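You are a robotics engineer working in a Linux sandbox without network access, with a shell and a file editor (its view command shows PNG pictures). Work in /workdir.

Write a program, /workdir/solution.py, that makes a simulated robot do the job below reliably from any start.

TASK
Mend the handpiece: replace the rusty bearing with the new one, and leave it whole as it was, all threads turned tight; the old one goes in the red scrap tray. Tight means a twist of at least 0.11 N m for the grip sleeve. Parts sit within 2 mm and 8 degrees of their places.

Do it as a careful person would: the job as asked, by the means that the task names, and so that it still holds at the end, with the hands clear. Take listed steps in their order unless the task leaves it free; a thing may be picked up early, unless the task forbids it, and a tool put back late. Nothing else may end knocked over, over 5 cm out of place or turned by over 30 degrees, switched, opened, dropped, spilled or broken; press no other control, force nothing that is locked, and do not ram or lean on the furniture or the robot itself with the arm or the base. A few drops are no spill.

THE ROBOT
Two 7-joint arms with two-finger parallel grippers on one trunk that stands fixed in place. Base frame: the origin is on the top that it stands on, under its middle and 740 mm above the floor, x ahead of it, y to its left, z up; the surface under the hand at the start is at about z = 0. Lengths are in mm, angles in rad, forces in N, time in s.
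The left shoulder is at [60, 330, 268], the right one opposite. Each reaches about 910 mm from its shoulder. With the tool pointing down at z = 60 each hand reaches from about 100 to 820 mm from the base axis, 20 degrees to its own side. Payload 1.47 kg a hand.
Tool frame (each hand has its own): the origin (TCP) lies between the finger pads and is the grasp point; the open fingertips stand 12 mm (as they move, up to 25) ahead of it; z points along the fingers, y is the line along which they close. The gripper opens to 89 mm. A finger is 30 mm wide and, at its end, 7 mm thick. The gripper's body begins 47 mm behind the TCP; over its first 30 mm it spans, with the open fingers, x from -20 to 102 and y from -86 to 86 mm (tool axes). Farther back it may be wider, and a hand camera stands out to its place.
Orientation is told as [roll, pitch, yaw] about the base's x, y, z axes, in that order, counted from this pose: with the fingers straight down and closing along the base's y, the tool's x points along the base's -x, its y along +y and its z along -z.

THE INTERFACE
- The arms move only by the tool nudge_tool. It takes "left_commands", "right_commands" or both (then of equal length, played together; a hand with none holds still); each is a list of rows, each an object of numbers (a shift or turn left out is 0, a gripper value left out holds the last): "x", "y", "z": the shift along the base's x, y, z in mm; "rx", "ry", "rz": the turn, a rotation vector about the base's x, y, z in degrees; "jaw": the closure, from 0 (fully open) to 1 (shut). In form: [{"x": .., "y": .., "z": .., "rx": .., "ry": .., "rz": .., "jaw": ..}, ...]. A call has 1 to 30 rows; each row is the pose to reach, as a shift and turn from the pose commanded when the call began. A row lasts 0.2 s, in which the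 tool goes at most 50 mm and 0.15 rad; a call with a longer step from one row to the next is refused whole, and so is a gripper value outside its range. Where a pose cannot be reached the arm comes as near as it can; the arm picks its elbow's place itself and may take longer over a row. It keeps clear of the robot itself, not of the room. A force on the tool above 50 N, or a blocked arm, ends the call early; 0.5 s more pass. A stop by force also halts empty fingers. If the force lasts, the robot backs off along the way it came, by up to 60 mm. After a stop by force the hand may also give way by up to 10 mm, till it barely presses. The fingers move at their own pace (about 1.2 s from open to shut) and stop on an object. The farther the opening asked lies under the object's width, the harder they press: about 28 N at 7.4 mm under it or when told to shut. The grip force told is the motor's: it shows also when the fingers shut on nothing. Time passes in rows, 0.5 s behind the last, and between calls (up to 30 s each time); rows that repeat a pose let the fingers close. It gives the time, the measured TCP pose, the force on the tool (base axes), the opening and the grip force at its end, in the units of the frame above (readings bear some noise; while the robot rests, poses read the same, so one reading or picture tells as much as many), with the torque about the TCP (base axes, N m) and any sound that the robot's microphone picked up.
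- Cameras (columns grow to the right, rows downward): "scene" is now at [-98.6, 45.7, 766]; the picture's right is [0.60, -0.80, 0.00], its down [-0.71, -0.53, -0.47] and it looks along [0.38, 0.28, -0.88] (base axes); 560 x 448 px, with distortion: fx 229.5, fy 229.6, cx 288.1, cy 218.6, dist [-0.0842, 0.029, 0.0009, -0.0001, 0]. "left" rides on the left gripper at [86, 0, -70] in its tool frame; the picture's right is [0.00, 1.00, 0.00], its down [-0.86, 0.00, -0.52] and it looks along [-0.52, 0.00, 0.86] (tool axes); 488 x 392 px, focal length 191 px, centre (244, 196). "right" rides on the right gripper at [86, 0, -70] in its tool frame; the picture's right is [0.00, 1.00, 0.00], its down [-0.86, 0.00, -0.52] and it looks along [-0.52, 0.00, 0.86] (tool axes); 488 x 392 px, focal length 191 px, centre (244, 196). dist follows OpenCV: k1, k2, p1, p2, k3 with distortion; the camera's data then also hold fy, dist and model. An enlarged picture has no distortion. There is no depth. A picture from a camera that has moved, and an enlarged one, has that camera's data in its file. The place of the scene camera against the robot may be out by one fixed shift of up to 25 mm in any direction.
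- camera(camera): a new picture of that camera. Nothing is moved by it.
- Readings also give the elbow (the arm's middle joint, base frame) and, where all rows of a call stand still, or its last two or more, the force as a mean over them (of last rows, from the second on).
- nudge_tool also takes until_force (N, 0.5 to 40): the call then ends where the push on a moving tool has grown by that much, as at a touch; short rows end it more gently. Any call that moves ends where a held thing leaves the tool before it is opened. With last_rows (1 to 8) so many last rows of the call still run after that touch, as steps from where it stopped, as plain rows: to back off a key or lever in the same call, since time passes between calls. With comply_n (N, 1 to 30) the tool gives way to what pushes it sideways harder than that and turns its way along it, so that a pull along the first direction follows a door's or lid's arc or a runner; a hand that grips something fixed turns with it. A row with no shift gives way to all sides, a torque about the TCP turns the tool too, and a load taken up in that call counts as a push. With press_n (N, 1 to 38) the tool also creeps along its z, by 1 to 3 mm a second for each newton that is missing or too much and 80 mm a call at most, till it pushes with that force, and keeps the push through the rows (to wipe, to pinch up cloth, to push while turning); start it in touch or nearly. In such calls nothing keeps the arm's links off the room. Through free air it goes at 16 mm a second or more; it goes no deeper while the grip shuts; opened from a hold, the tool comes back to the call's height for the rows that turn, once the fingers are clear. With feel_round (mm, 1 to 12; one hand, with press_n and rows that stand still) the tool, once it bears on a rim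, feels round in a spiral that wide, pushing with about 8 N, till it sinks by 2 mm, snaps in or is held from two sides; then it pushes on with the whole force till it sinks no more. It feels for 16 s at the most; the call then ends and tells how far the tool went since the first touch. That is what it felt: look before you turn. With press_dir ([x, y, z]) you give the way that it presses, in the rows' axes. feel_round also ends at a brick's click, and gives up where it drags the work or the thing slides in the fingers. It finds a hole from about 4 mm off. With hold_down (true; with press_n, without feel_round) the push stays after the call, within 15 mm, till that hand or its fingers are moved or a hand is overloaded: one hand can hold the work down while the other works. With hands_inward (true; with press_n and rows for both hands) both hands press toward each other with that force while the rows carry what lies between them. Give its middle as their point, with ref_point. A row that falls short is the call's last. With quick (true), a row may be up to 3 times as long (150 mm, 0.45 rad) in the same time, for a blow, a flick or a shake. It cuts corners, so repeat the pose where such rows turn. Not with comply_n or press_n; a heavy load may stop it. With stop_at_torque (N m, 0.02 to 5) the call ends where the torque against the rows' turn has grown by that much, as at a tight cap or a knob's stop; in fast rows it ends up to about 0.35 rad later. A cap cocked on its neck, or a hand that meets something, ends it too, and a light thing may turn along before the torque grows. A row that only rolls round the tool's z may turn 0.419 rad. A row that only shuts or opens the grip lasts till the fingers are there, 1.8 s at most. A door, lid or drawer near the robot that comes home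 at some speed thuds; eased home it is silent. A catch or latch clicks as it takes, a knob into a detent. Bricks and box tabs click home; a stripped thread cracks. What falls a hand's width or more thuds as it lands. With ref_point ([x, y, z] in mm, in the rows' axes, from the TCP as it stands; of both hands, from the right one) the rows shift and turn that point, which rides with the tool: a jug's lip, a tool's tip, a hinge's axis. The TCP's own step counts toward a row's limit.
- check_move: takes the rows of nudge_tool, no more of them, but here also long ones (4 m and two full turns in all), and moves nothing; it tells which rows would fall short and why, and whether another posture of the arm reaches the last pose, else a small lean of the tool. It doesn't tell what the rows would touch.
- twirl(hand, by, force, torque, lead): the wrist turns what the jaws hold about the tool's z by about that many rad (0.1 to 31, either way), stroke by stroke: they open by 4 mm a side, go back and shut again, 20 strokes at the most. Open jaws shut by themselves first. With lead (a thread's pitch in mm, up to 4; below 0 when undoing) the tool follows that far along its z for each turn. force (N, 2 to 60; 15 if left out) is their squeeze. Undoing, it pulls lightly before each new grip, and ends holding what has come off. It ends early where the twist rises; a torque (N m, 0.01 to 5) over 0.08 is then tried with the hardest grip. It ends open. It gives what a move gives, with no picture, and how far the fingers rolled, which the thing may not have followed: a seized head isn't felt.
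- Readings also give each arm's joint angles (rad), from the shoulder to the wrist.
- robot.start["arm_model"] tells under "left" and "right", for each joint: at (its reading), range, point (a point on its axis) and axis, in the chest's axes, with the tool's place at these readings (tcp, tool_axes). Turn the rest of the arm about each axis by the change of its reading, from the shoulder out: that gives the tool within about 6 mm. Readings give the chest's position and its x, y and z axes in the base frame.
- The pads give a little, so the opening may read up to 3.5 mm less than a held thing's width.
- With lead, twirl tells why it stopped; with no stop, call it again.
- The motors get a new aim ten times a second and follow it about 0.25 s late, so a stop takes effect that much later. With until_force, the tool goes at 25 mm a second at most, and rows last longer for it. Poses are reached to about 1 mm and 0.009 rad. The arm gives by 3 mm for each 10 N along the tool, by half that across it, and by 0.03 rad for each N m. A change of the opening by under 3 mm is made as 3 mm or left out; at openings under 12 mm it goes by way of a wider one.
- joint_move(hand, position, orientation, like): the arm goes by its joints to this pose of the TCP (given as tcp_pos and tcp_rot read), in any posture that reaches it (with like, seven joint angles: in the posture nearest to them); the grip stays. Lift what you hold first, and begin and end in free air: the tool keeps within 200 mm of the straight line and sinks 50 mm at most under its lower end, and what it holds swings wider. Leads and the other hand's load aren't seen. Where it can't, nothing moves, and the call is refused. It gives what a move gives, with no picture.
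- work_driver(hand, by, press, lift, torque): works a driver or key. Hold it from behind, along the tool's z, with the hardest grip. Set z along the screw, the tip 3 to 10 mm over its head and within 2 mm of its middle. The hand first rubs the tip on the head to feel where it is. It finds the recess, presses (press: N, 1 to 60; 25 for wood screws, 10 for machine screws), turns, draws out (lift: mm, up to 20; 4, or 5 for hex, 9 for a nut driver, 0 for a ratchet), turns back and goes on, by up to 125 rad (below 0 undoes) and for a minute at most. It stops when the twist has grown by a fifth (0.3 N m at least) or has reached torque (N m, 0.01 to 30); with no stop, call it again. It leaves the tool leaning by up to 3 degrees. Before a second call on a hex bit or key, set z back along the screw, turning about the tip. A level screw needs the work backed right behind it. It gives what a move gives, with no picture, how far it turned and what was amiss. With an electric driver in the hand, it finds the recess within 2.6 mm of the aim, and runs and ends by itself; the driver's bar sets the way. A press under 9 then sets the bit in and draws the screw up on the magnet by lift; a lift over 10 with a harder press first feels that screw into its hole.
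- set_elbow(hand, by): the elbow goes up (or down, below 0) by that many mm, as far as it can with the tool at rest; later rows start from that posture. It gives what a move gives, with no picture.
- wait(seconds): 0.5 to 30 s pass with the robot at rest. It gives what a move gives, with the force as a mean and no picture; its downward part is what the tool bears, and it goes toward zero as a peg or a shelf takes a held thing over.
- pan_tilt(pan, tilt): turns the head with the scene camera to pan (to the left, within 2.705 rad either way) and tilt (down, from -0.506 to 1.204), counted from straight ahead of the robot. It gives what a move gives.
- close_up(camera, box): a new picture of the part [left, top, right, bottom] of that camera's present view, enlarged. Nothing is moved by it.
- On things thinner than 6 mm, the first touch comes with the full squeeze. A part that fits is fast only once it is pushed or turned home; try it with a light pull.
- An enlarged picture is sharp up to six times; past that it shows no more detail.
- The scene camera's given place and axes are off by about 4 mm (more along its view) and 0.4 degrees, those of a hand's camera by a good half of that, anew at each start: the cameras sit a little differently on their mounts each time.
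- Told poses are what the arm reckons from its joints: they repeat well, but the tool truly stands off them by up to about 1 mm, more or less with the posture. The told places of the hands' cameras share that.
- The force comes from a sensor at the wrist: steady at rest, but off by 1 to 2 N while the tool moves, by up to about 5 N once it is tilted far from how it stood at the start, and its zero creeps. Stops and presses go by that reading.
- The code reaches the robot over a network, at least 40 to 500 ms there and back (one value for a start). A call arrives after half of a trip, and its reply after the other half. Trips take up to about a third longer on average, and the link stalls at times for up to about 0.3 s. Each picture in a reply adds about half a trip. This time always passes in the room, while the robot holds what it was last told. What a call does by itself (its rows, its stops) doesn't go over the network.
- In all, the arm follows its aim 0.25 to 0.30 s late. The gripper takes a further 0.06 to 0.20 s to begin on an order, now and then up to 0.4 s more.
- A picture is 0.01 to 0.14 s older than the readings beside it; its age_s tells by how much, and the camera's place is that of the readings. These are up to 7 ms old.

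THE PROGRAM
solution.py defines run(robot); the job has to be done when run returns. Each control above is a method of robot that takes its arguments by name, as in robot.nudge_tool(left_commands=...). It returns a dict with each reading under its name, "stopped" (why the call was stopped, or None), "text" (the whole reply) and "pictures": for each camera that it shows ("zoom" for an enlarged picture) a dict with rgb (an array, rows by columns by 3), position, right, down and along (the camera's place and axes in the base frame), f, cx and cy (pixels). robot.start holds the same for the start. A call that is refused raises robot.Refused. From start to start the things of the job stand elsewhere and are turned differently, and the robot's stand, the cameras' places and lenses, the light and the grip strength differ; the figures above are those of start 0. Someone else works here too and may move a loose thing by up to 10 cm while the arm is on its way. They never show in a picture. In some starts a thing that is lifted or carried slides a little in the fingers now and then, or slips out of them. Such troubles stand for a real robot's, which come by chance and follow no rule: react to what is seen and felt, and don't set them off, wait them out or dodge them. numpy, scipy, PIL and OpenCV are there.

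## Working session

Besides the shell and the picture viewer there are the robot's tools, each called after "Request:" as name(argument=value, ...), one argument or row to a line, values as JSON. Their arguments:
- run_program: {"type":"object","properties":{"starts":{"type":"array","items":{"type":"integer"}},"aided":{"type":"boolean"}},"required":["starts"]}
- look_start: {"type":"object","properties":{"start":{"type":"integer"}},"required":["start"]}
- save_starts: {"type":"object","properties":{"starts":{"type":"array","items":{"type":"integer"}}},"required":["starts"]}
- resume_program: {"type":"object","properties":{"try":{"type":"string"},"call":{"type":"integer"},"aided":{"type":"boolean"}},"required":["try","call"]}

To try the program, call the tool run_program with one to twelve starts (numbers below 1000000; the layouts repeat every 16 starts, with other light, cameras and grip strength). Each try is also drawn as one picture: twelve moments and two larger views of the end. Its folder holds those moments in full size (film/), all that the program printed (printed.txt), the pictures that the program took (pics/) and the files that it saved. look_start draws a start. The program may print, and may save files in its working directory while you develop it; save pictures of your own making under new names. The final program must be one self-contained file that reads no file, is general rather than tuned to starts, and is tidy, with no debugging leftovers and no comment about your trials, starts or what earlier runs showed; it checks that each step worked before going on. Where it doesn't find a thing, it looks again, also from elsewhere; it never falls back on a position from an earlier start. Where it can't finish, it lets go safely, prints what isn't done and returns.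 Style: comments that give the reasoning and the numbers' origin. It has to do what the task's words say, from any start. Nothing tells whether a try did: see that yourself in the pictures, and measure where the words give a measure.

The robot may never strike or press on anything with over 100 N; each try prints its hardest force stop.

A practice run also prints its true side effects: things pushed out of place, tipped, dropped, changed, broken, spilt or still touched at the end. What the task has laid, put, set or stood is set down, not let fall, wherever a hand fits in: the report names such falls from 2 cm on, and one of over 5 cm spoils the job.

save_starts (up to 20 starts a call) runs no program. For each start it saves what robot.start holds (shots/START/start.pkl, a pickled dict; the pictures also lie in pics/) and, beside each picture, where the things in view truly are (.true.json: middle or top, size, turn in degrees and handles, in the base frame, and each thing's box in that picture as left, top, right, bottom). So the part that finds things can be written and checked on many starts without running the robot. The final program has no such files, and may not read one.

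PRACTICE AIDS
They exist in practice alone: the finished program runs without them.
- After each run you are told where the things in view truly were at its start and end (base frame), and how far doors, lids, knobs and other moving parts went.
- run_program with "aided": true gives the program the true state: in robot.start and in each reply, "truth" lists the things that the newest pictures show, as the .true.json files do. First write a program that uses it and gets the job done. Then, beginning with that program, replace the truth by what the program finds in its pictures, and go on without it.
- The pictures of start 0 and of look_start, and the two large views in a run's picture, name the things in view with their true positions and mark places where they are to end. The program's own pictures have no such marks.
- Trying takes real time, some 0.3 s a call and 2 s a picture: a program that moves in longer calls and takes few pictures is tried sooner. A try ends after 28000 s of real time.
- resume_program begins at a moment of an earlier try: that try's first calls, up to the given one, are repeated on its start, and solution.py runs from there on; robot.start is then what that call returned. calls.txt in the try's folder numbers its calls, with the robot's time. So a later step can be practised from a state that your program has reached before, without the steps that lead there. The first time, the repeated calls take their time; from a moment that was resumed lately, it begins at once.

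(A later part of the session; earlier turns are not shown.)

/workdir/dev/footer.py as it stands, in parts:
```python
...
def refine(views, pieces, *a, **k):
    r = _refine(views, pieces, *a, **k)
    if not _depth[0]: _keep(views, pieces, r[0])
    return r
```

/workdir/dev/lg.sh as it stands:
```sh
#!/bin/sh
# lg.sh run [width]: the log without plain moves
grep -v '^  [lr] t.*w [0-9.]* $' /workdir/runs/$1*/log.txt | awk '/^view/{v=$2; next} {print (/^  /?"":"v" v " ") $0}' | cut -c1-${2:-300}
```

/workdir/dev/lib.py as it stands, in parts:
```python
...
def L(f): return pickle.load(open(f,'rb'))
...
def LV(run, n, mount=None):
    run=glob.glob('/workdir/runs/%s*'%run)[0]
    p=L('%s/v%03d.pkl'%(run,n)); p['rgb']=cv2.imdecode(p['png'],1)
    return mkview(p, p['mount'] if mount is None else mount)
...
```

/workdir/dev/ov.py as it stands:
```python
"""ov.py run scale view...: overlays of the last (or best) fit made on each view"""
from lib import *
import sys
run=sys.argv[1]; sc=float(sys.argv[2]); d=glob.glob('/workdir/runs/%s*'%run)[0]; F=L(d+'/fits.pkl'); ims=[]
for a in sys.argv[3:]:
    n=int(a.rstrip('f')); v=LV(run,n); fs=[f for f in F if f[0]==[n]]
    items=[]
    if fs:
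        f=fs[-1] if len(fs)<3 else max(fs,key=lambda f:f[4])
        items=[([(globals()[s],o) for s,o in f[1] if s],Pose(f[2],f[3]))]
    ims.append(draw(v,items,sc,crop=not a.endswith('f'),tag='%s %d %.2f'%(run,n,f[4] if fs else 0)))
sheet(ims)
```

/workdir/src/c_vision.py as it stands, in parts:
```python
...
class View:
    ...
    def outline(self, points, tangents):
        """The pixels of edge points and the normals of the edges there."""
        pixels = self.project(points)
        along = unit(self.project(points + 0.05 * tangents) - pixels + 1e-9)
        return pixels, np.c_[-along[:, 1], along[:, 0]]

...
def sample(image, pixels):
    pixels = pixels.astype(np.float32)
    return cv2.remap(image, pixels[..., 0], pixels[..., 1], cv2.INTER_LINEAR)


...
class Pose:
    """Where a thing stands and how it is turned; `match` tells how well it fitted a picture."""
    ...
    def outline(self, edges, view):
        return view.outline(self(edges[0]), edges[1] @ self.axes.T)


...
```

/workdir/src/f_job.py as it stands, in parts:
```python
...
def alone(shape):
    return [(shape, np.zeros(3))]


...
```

```bash
cd /workdir; dev/lg.sh 028_start3 260 | head -150
```

```text
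v2 holder [556.0, 8.0, 0.0] 0.55 [572.82, 20.69, 0.0] 0.14
v3 holder [264.0, 170.0, 0.0] 0.36 [264.38, 170.84, 0.0] 0.64
v3 board [310.0, 260.0, 0.0] 0.77
v3 tray [194.0, 106.0, 0.0] 0.85
v4 board fits [0.16, 0.2, 0.74, 0.26]
v5 first [262.85, 168.75, 0.0] 0.72
v11 fits [[262.4, 169.05, 0.73], [265.23, 168.19, 0.65], [268.56, 169.75, 0.6], [268.85, 173.19, 0.7], [265.54, 174.76, 0.43], [263.8, 175.08, 0.4]]
v11 mount [264.86, 172.13, -3.7, 1.8, 0.22] [264.72, 172.66, 0.01] [1.05, -2.2] 0.64 [-3.56, 1.29, 0.29] [-3.91, -1.76, -0.09]
v11 ==== step left
v12 axis [0.04, -0.02, -0.0] 0.65
v12 ease 202.8:-0.2(0) 203.8:-0.3(0) 205.0:-0.6(0) 205.6:-0.3(1) 206.7:-0.2(0) 207.6:-0.6(0) 208.8:-0.5(0)
v13 held bur [-0.4, -0.31, 59.96] tilt [0.72, 0.35] 0.72
v14 board again [309.17, 261.73, 0.0] 0.84
v15 board fits [0.16, 0.15, 0.74, 0.19]
v16 held bur [-0.52, -0.22, 59.96] tilt [0.83, 0.23] 0.67
v17 block [-0.57, 0.2, 0.0] 0.34
v17 bur in block 9.64
v17 ==== step left
v18 axis [-0.26, 0.01, 0.0] 0.73
  l t106 [265.7, 171.8, 182.8] b-38 tilt [-2.0, 2.0] F [-3.3, 0.4, -1.3] q137 [0.7, -0.1, 0.1] w 13.1 heard: pop
v18 ease 176.2:0.0(1) 176.2:-2.8(2) 176.2:-5.2(3) 176.2:-7.5(4) 176.2:-8.7(3) 176.2:-10.1(3) 182.8:-1.3(3)
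v19 held dust cap [-0.64, -0.01, 25.3] tilt [1.95, 0.29] 0.77
v19 spot cost 115.06
v20 held dust cap [-0.51, -0.0, 25.1] tilt [2.06, 0.22] 0.73
v20 set down dust cap 0.3
v20 ==== step left
v21 axis [-0.12, -0.08, -0.0] 0.7
  l t211 [264.8, 172.1, 125.0] b162 tilt [9.0, 5.0] F [0.0, 0.5, -0.3] q137 [-0.1, 0.8, 3.0] w 35.9 fingers rolled: -16.074 | strokes: 7
  l t229 [264.3, 172.0, 130.5] b162 tilt [10.0, 7.0] F [0.1, 0.2, -0.6] q137 [-0.2, 0.9, 2.9] w 23.9 fingers rolled: -3.142 | strokes: 2 | stopped: it has come off its thread and is still held
v21 ease 130.5:-0.4(0) 131.2:-0.2(0) 132.1:-0.3(0) 133.3:-0.3(0) 134.1:-0.2(0) 134.9:-0.3(0) 135.8:-0.2(0) 137.8:-0.4(0)
  l t250 [264.6, 172.1, 211.8] b-38 tilt [-4.0, 1.0] F [0.1, 0.4, -0.3] q137 [0.6, 0.1, -0.0] w 23.9 left hand out of reach, approached as far as the arm can: row 1
v22 held grip sleeve [2.91, 0.74, 36.13] tilt [-1.93, -0.35] 0.67
v22 spot cost 118.66
v23 held grip sleeve [-0.37, -0.17, 36.28] tilt [0.62, 0.6] 0.7
v23 set down grip sleeve -0.08
v23 ==== step left
v24 axis [0.25, 0.29, 0.0] 0.75
v24 ease 156.0:0.0(0) 157.2:0.1(0) 158.0:0.0(0) 158.8:-0.1(0) 159.7:-0.2(0) 160.6:-0.1(0) 161.7:-0.1(0) 162.5:-0.2(0)
v25 held collar [0.31, 0.05, 26.72] tilt [-1.05, 0.09] 0.84
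v25 spot cost 124.37
v26 held collar [0.13, 0.03, 26.91] tilt [-0.85, 0.16] 0.79
v26 set down collar -0.21
v26 ==== step left
v27 axis [0.09, 0.04, -0.0] 0.76
v27 ease 146.1:0.0(1) 146.1:-2.9(1) 146.1:-8.0(3) 146.1:-10.6(5) 146.2:-13.5(4) 146.4:-15.1(5) 147.5:-17.0(4) 148.3:-16.7(4) 151.1:-15.6(3) 153.1:-16.3(3)
v27 ease 153.1:-16.3(3) 154.6:-16.4(3) 155.7:-16.4(3) 158.0:-16.0(2) 160.3:-15.3(2)
v27 ease 160.3:-15.3(2) 162.0:-15.4(2) 163.9:-13.6(1) 164.2:-15.3(2) 165.8:-15.2(2) 167.4:-14.5(2)
v27 ease 167.4:-14.5(2) 169.3:-14.2(1) 169.7:-15.2(2) 171.7:-15.7(2) 173.1:-15.2(2) 174.5:-15.5(2)
v27 ease 174.5:-15.5(2) 175.8:-15.2(2) 177.5:-16.2(3) 179.7:-13.5(2) 187.2:0.2(0)
v28 held rusty bearing [0.36, 0.07, 22.02] tilt [-1.67, 0.76] 0.63
v29 tray again [198.0, 108.0, 0.0] 0.83
v30 held rusty bearing [0.1, -0.12, 22.12] tilt [-3.76, -1.04] 0.49
v30 set down rusty bearing 6.88
v30 ==== step left
v31 board again [309.49, 260.95, 0.0] 0.69
v32 board fits [0.15, 0.18, 0.71, 0.18]
v33 pick new bearing [0.03, 0.36, 0.0] 0.93
v34 held new bearing [-0.31, 0.03, 22.11] tilt [-1.74, -0.03] 0.77
v35 held new bearing [-0.53, 0.02, 22.32] tilt [-1.54, 0.06] 0.74
v36 axis [0.07, -0.08, -0.0] 0.76
v36 entry new bearing 159.48
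v36 ease 181.8:-0.1(0) 181.8:-0.1(0) 181.8:2.5(1) 181.8:4.5(2) 181.7:4.5(2) 181.7:6.7(3) 181.7:6.4(3) 181.7:7.1(2) 181.7:9.4(2) 181.6:9.5(3) 181.6:11.1(4)
v36 RIM
  l t433 [266.0, 172.3, 178.7] b-37 tilt [-14.0, -4.0] F [-9.7, -6.4, 8.6] q137 [0.5, 0.2, -0.1] w 12.3 the left tool went since the first touch: [0.4, 0.0, -2.7]
v36 down new bearing 156.39
v36 ease 178.7:8.5(12) 178.7:9.7(7) 178.7:11.9(7) 178.7:13.4(5)
v36 press from 187.2
v36 ease 187.2:0.7(1) 187.1:2.6(1) 187.0:7.2(3) 186.7:8.7(3) 186.5:10.4(2) 186.4:15.4(6) 186.4:15.9(3) 186.3:20.1(5) 186.2:21.3(4) 185.4:21.4(3) 184.9:23.8(4) 184.9:25.7(4) 184.8:29.9(6) 184.8:31.1(5) 185.0:32.7(5) 184.9:36.4(8)
v36 pressed 30.9 
  l t468 [264.8, 172.2, 184.9] b-39 tilt [11.0, 0.0] F [0.3, 0.7, 0.7] q137 [0.5, 0.2, -0.1] w 7.2 stopped in row 5 (left hand): the held thing left the tool; the commanded pose is now the measured one
v37 ==== step left
v38 pick collar [0.14, 0.17, 0.0] 0.93
v39 held collar [0.09, 0.02, 26.85] tilt [-0.61, 0.04] 0.72
v40 held collar [-0.06, 0.06, 27.01] tilt [-0.44, -0.29] 0.89
v41 axis [-0.11, 0.09, 0.0] 0.33
v41 entry collar 159.99
v41 ease 187.0:0.6(0) 187.0:0.2(0) 187.0:2.3(0) 186.9:4.9(2) 186.9:4.9(2) 186.9:6.4(2) 186.9:6.4(2) 186.9:8.0(1) 186.8:9.9(2) 186.8:10.1(2)
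v41 RIM
  l t515 [264.1, 173.3, 186.0] b-38 tilt [20.0, -24.0] F [0.7, -0.7, -0.1] q137 [0.5, 0.1, -0.1] w 12.0 the left tool went since the first touch: [-0.7, 1.4, -0.8] | stopped in row 4 (left hand): it sank and bears again, or is held from two sides; the commande
v41 Traceback (most recent call last):
  File "solution.py", line 1053, in run
    try: _run(robot)
         ~~~~^^^^^^^
  File "solution.py", line 1010, in run
    Job(robot).work()
    ~~~~~~~~~~~~~~~^^
  File "solution.py", line 1004, in work
    ready(); self.fetch(part); self.put_on(part)
                               ~~~~~~~~~~~^^^^^^
  File "solution.py", line 830, in put_on
    raise Trouble('the %s does not go on' % part.name)
v41 <run_path>.Trouble: the collar does not go on
v41 
```

View /workdir/start0/pics/000_scene.png

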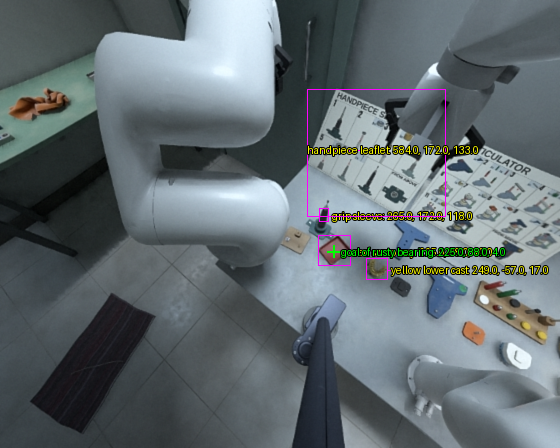

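```bash
cd /workdir; tail -40 solution.py; cat runs/030_start3/printed.txt | cut -c1-1500; cat runs/029_start3/printed.txt | cut -c1-1500; ls pics | head -50; ls runs/028_start3 | head -20; cat shots/3/*.true.json | head -c 3000
```

```text
    def tp(s, z): return s.p + s.R[:,2]*z
    def tr(s, *names):
        for t in s.r.camera(camera=s.h).get('truth', []):
            if any(n in t['name'] for n in names):
                print('     *', t['name'], t.get('centre', t.get('top')), t['size'], t['yaw'], t.get('tilt'), t.get('foot_top_z'))
def pull(a, zmax, tag='pull', sgn=1, n=20):
    z0 = a.p[2]
    for i in range(n):
        f = a.F
        k = 0.2 if np.hypot(f[0], f[1]) > 1 else 0
        a.by(x=k*f[0], y=k*f[1], z=sgn*1.0, step=1, hold=2, free=False); a.show(tag)
        if abs(a.p[2]-z0) > zmax or abs(a.F[2]) > 28: break
def go(a, dz, until, tag, off=25, fmax=19, n=40):
    out=[]
    for i in range(n):
        f = a.F
        k = 0.15 if np.hypot(f[0], f[1]) > 1 else 0
        a.by(x=k*f[0], y=k*f[1], z=dz, step=1, hold=2, free=False)
        out.append('%.1f:%.1f(%.0f)'%(a.p[2]-off, a.F[2], np.hypot(*a.F[:2])) + (' '+str(a.last.get('heard')) if a.last.get('heard') else ''))
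        if (a.p[2]-off-until)*dz > 0 or abs(a.F[2])>fmax: break
    print(tag, ' '.join(out))
SH = {'left': np.array([60,330.]), 'right': np.array([60,-330.])}
def wrap(a): return (a+np.pi)%(2*np.pi)-np.pi
def jmove(a, p, beta, pitch=0):
    d = np.array(p[:2])-SH[a.h]; az = math.atan2(d[1], d[0]); s = 1 if a.h=='right' else -1
    R = rm([0,0,beta-np.pi]) @ rm([0,pitch,0]) @ R0
    like = [s*az, 0, 0, 1.5, 0, 1.6, -s*wrap(beta-az)]
    return a.call('joint_move', hand=a.h, position=[float(v) for v in p], orientation=[float(v) for v in R2rpy(R)], like=[float(v) for v in like])
def snap(a, name):
    rep = a.r.camera(camera=a.h); pic = rep['pictures'][a.h]; pic['pose']=(a.p,a.R); pic['truth']=rep.get('truth'); pic['w']=a.w
    pickle.dump(pic, open(name+'.pkl','wb')); cv2.imwrite(name+'.png', np.array(pic['rgb'])[..., ::-1]); return pic
def run(robot):
    a = Hand(robot,'left')
    def sh(t): print(t, a.p, 'yaw %.0f'%np.degrees(R2rpy(a.R)[2]), a.F, a.T[2], a.w, a.last.get('heard') or '')
    sh('start')
    R=a.aR.copy()
    for k in range(22):
        dz=-np.clip((12-a.F[2])*0.3+1.5,0,3)
        a.move(a.ap+[0.12*a.F[0],0.12*a.F[1],dz], rm([0,0,np.radians(35*(-1)**k)])@R, hold=2, free=False); sh('both')
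    a.zoom(a.tp(20),40,'z'); a.tr('new')
start [265.4 171.7 180.5] yaw 142 [ 0.3  0.6 -0.2] 0.0 12.3 
both [265.4 172.1 180.1] yaw 177 [-1.8  3.2  4.9] -0.02 12.3 
both [265.1 171.7 178.6] yaw 107 [-4.   4.2  8.7] 0.03 12.3 
both [265.6 172.1 176.6] yaw 177 [-3.4  1.7  9.9] -0.03 12.3 
both [265.2 171.9 174.9] yaw 107 [-4.2  1.6  9.9] 0.04 12.3 
both [265.4 172.2 173.6] yaw 177 [0.4 1.  8. ] -0.03 12.3 
both [265.2 171.8 171.4] yaw 107 [-1.   1.2 10.2] 0.03 12.3 
both [265.7 172.3 169. ] yaw 177 [-0.2  1.9 10.2] -0.04 12.3 
both [265.2 171.8 167.1] yaw 107 [-0.6  0.5  9.9] 0.04 12.3 
both [265.6 172.  164.8] yaw 177 [-0.5  1.8 10.4] -0.04 12.3 
both [265.3 171.8 163. ] yaw 107 [-1.6  0.7 10. ] 0.04 12.3 
both [265.5 172.3 160.8] yaw 177 [-0.4  1.8 10.3] -0.02 12.3 
both [264.9 171.8 158.8] yaw 107 [-0.2 -2.2  9. ] 0.04 12.3 
both [265.7 172.3 156.9] yaw 177 [-0.5  2.4 10.6] -0.04 12.3 
both [265.2 172.  154.7] yaw 107 [-0.6 -1.6  9.5] 0.03 12.3 
both [265.6 172.4 152.7] yaw 177 [-0.4  1.8 10.7] -0.03 12.3 
both [264.9 172.1 151. ] yaw 107 [-0.4 -1.7  9.3] 0.04 12.3 
both [265.4 172.2 148.4] yaw 177 [-0.5  2.6 10.9] -0.04 12.3 
both [264.9 172.2 146.7] yaw 107 [-0.8 -0.6  9.6] 0.04 12.3 
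both [265.1 172.5 144.6] yaw 177 [2.9 0.5 8.7] -0.03 12.3 
both [264.8 172.1 141.8] yaw 107 [-0.5 -0.9  9.2] 0.05 12.7 
both [265.4 172.3 139.1] yaw 177 [ 0.6 -1.4  8. ] -0.04 12.3 
both [264.9 171.9 137.1] yaw 107 [-0.9 -1.1 10. ] 0.08 12.7 
     * new bearing [265.0, 172.0, 127.0] [13.0, 12.0, 5.0] -133.0 0 [124.0, 129.0]
start [265.  172.  145.9] yaw 142 [-0.2 -0.1 -0.3] [-0.13  0.06  0.  ] 12.7
pull [265.  172.  145.9] yaw 142 [ 1.8 -0.6 -3. ] [-0.13  0.    0.  ] 12.7
pull [265.  172.  145.9] yaw 142 [ 2.6 -1.1 -5.9] [-0.15  0.    0.  ] 12.7
pull [265.  172.  145.9] yaw 142 [ 3.8 -2.1 -8.5] [-0.16 -0.01  0.01] 12.7
roll [265.1 172.2 147. ] yaw 162 [ 0.2  2.7 -8.2] [-0.07  0.03  0.02] 12.7
roll [265.3 172.1 147.6] yaw -178 [ 0.5  0.6 -6.5] [-0.11  0.    0.02] 12.7
roll [265.4 171.9 148.6] yaw 142 [ 0.8  0.8 -6.2] [-0.1   0.   -0.03] 12.7
roll [265.3 171.9 149. ] yaw 102 [-2.9 -1.1 -3. ] [-0.15  0.07  0.03] 12.7
roll [265.2 171.8 149.3] yaw 142 [ 0.1  0.2 -3.8] [-0.13  0.03  0.05] 12.7
both [265.2 172.3 150.5] yaw -168 [ 1.2  3.4 -8.5] [-0.06 -0.01 -0.03] 12.7
both [265.1 172.1 153.7] yaw 92 [-2.6 -1.8 -8.6] [-0.16  0.06  0.02] 12.7
both [265.1 172.3 156.9] yaw -168 [ 1.1  0.6 -9.5] [-0.13  0.03  0.04] 12.7
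both [265.1 172.  160. ] yaw 92 [-2.6 -1.4 -6.4] [-0.14  0.1   0.03] 12.7
all_scene.png
m.png
calls.txt
film
film.png
fits.pkl
log.txt
pics
printed.txt
solution.py
v001.pkl
v002.pkl
v003.pkl
v004.pkl
v005.pkl
v006.pkl
v007.pkl
v008.pkl
v009.pkl
v010.pkl
v011.pkl
v012.pklcat: 'shots/3/*.true.json': No such file or directory
```

```bash
cd /workdir; ls shots/3 shots/3/pics; python3 - <<'E'
import json,glob
for f in sorted(glob.glob('/workdir/shots/3/**/*.true.json',recursive=True))[:3]:
    d=json.load(open(f)); print(f); 
    for t in (d if isinstance(d,list) else d.get('things',d)): print('  ',str(t)[:260])
E
head -30 runs/028_start3/calls.txt | cut -c1-200; cat runs/028_start3/printed.txt | head; ls -la --time-style=full-iso runs/028_start3/v001.pkl runs/028_start3/v041.pkl runs/028_start4/log.txt
```

```text
shots/3:
pics
start.pkl

shots/3/pics:
000_left.json
000_left.png
000_left.true.json
000_right.json
000_right.png
000_right.true.json
000_scene.json
000_scene.png
000_scene.true.json
/workdir/shots/3/pics/000_left.true.json
   {'name': 'new bearing', 'centre': [284.0, 269.0, 21.0], 'size': [13.0, 12.0, 5.0], 'yaw': -53.0, 'tilt': 0, 'foot_top_z': [18.0, 23.0], 'box': [107, 75, 116, 83]}
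   {'name': 'grip sleeve', 'centre': [265.0, 172.0, 118.0], 'size': [25.0, 24.0, 64.0], 'yaw': -90.0, 'tilt': 0, 'foot_top_z': [86.0, 150.0], 'box': [0, 53, 29, 73]}
   {'name': 'dust cap', 'centre': [265.0, 172.0, 156.0], 'size': [13.0, 13.0, 10.0], 'yaw': -90.0, 'tilt': 0, 'foot_top_z': [151.0, 161.0]}
   {'name': 'scrap', 'top': [196.0, 107.0, 4.0], 'size': [84.0, 64.0], 'yaw': 47.0}
/workdir/shots/3/pics/000_right.true.json
   {'name': 'new bearing', 'centre': [284.0, 269.0, 21.0], 'size': [13.0, 12.0, 5.0], 'yaw': -53.0, 'tilt': 0, 'foot_top_z': [18.0, 23.0]}
   {'name': 'grip sleeve', 'centre': [265.0, 172.0, 118.0], 'size': [25.0, 24.0, 64.0], 'yaw': -90.0, 'tilt': 0, 'foot_top_z': [86.0, 150.0], 'box': [300, 92, 320, 107]}
   {'name': 'dust cap', 'centre': [265.0, 172.0, 156.0], 'size': [13.0, 13.0, 10.0], 'yaw': -90.0, 'tilt': 0, 'foot_top_z': [151.0, 161.0], 'box': [313, 98, 323, 107]}
   {'name': 'scrap', 'top': [196.0, 107.0, 4.0], 'size': [84.0, 64.0], 'yaw': 47.0}
/workdir/shots/3/pics/000_scene.true.json
   {'name': 'new bearing', 'centre': [284.0, 269.0, 21.0], 'size': [13.0, 12.0, 5.0], 'yaw': -53.0, 'tilt': 0, 'foot_top_z': [18.0, 23.0]}
   {'name': 'grip sleeve', 'centre': [265.0, 172.0, 118.0], 'size': [25.0, 24.0, 64.0], 'yaw': -90.0, 'tilt': 0, 'foot_top_z': [86.0, 150.0], 'box': [285, 188, 293, 204]}
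   {'name': 'dust cap', 'centre': [265.0, 172.0, 156.0], 'size': [13.0, 13.0, 10.0], 'yaw': -90.0, 'tilt': 0, 'foot_top_z': [151.0, 161.0]}
   {'name': 'scrap', 'top': [196.0, 107.0, 4.0], 'size': [84.0, 64.0], 'yaw': 47.0}
1 3.6 s joint_move
2 4.7 s joint_move
3 4.7 s close_up
4 5.2 s close_up
5 6.1 s close_up
6 7.8 s close_up
7 11.4 s nudge_tool
8 14.9 s joint_move
9 17.9 s joint_move
10 21.8 s nudge_tool
11 23.0 s nudge_tool
12 23.1 s close_up
13 24.9 s nudge_tool
14 25.9 s nudge_tool
15 26.0 s close_up
16 28.0 s nudge_tool
17 29.0 s nudge_tool
18 29.1 s close_up
19 31.1 s nudge_tool
20 32.1 s nudge_tool
21 32.2 s close_up
22 34.2 s nudge_tool
23 35.2 s nudge_tool
24 35.3 s close_up
25 37.3 s nudge_tool
26 38.3 s nudge_tool
27 38.6 s close_up
28 40.6 s nudge_tool
29 41.6 s nudge_tool
30 41.7 s close_up
EXC Trouble('the collar does not go on')
-rw-r--r-- 1 agent agent 240495 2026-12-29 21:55:46.314809285 +0000 runs/028_start3/v001.pkl
-rw-r--r-- 1 agent agent 233982 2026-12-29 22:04:08.620670395 +0000 runs/028_start3/v041.pkl
-rw-r--r-- 1 agent agent   2253 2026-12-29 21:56:01.060948978 +0000 runs/028_start4/log.txt
```

```bash
cd /workdir; ./py dev/ov.py 028_start3 1.0 12f 13f 16f 17f 19f 22f 23f 25f 27f 28f 33f 34f
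```

```text
(no output)
```

View /workdir/pics/m.png

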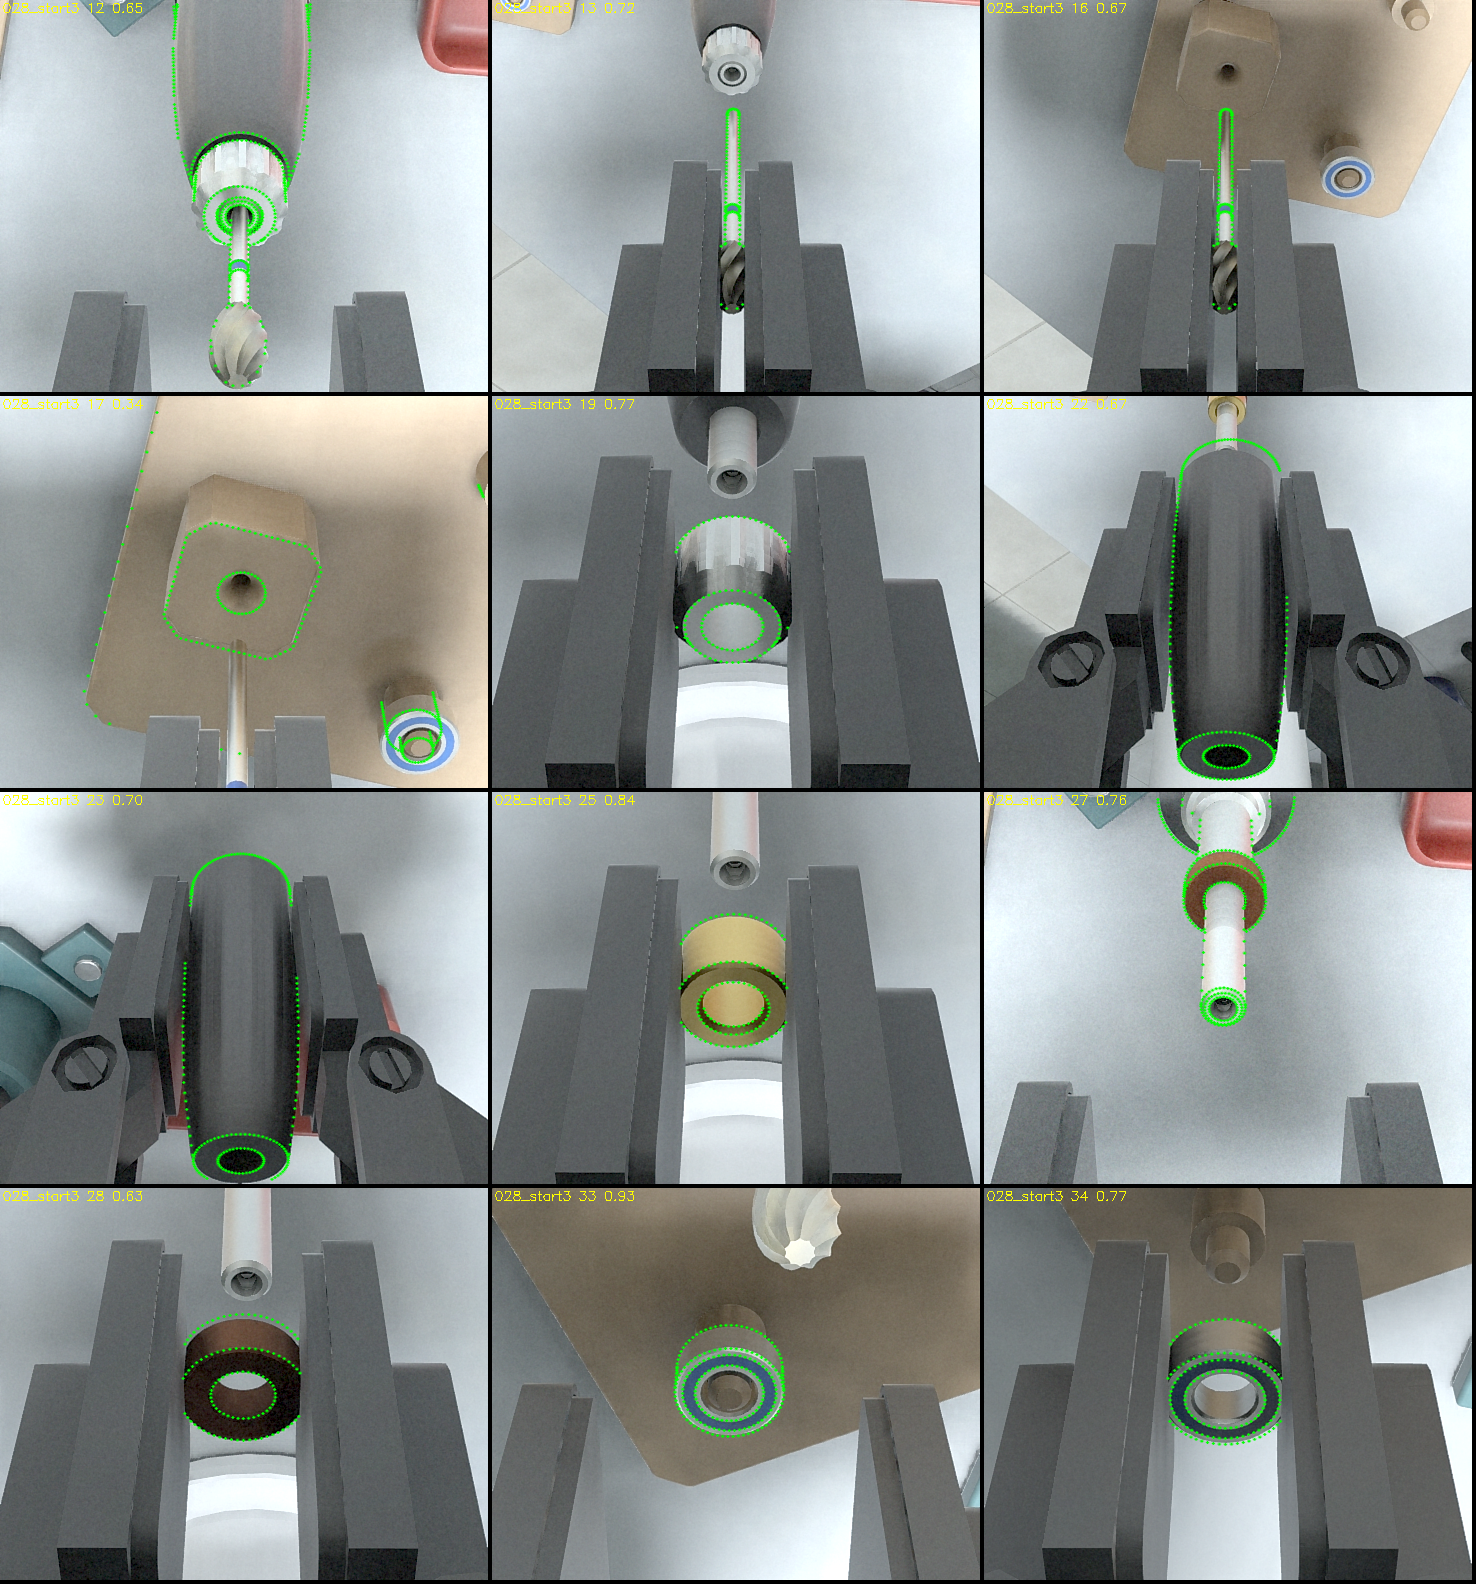

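```bash
cd /workdir; cat > dev/t_dims.py <<'E'
from lib import *
F=L('/workdir/runs/028_start3/fits.pkl')
def held(n,part):
    v=LV('028_start3',n); 
    p=Pose(v.tcp+v.tool@(part.lead*UP), v.tool@UPRIGHT)
    return v,p
def profile(v,p,z,rs,half):
    out=[]
    eye=(v.eye-p.origin)@p.axes; a0=math.atan2(eye[1],eye[0])
    a=a0+(0 if half>0 else math.pi)+np.linspace(-0.7,0.7,40)
    for r in rs:
        P=np.c_[r*np.cos(a),r*np.sin(a),np.full_like(a,z)]; T=np.c_[-np.sin(a),np.cos(a),0*a]
        px,n=p.outline((P,T),v)
        g=np.linalg.norm(sample(v.tone,(px+0.7*n)[None])-sample(v.tone,(px-0.7*n)[None]),axis=-1).mean(); out.append(g)
    return np.array(out)
def peaks(x,g): return [(round(x[i],2),round(float(g[i]),1)) for i in range(1,len(x)-1) if g[i]>g[i-1] and g[i]>=g[i+1] and g[i]>0.45]
for n,part,top in ((28,OLD,5),(30,OLD,5),(34,NEW,5),(35,NEW,5),(25,COLLAR,8),(39,COLLAR,8),(19,CAP,10),(20,CAP,10)):
    v,p=held(n,part)
    p=refine([v],alone(part.shape),p,[1,1,0,0,0,0],4)[0]
    rs=np.arange(2,8,0.05)
    print(part.name,n,((p.origin-v.tcp)@v.tool).round(2))
    print('  top near',peaks(rs,profile(v,p,top,rs,1)));print('  top far',peaks(rs,profile(v,p,top,rs,-1)))
    zs=np.arange(-1.5,top+0.5,0.05); R=part.shape.radius
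    print('  side',peaks(zs,np.array([profile(v,p,z,[R],1)[0] for z in zs])))
E
./py dev/t_dims.py | sed 's/np.float64//g'
```

```text
rusty bearing 28 [ 0.15  0.18 22.  ]
  top near [((3.25), 5.3), ((5.9), 0.9), ((6.45), 1.1)]
  top far [((2.9), 0.5), ((6.3), 5.5), ((7.9), 0.6)]
  side [((0.7), 2.2), ((5.05), 1.1)]
rusty bearing 30 [ 0.12  0.18 22.  ]
  top near [((3.3), 5.0), ((5.9), 0.7)]
  top far [((2.9), 0.7), ((3.7), 0.8), ((6.3), 5.3)]
  side [((0.65), 3.1)]
new bearing 34 [-0.26  0.04 22.  ]
  top near [((3.45), 3.2), ((4.15), 3.3), ((5.5), 3.1), ((6.2), 1.5), ((6.65), 0.7)]
  top far [((2.8), 1.2), ((3.45), 1.0), ((4.25), 3.6), ((5.55), 3.5), ((6.15), 3.3)]
  side [((0.3), 1.0), ((4.75), 0.7), ((5.4), 1.6)]
new bearing 35 [-0.23  0.03 22.  ]
  top near [((3.45), 2.4), ((4.15), 2.9), ((5.45), 2.8), ((6.15), 1.2), ((6.7), 2.7)]
  top far [((2.8), 3.9), ((3.45), 1.3), ((4.25), 3.1), ((5.6), 3.1), ((6.15), 1.6), ((7.4), 0.7)]
  side [((0.35), 2.1), ((4.8), 2.8)]
collar 25 [ 0.37  0.07 26.5 ]
  top near [((3.8), 3.0), ((5.6), 1.2), ((6.3), 3.1)]
  top far [((2.45), 3.5), ((3.65), 1.8), ((5.4), 2.3), ((6.95), 0.7), ((7.5), 1.3)]
  side [((0.4), 2.4), ((7.65), 3.2)]
collar 39 [3.20e-01 2.00e-02 2.65e+01]
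  top near [((3.7), 0.7), ((5.6), 1.0), ((6.35), 1.1)]
  top far [((2.45), 0.7), ((3.65), 0.5), ((5.4), 1.8)]
  side [((0.35), 1.0), ((7.55), 1.2)]
dust cap 19 [-0.53  0.03 25.5 ]
  top near [((3.2), 2.3), ((5.0), 0.9)]
  top far [((3.1), 0.9), ((5.0), 1.5), ((5.35), 1.3), ((7.8), 0.8)]
  side [((0.1), 2.9), ((7.75), 1.3)]
dust cap 20 [-0.55  0.06 25.5 ]
  top near [((3.2), 0.6), ((4.95), 1.7)]
  top far [((3.2), 1.3)]
  side [((0.15), 0.8)]
```

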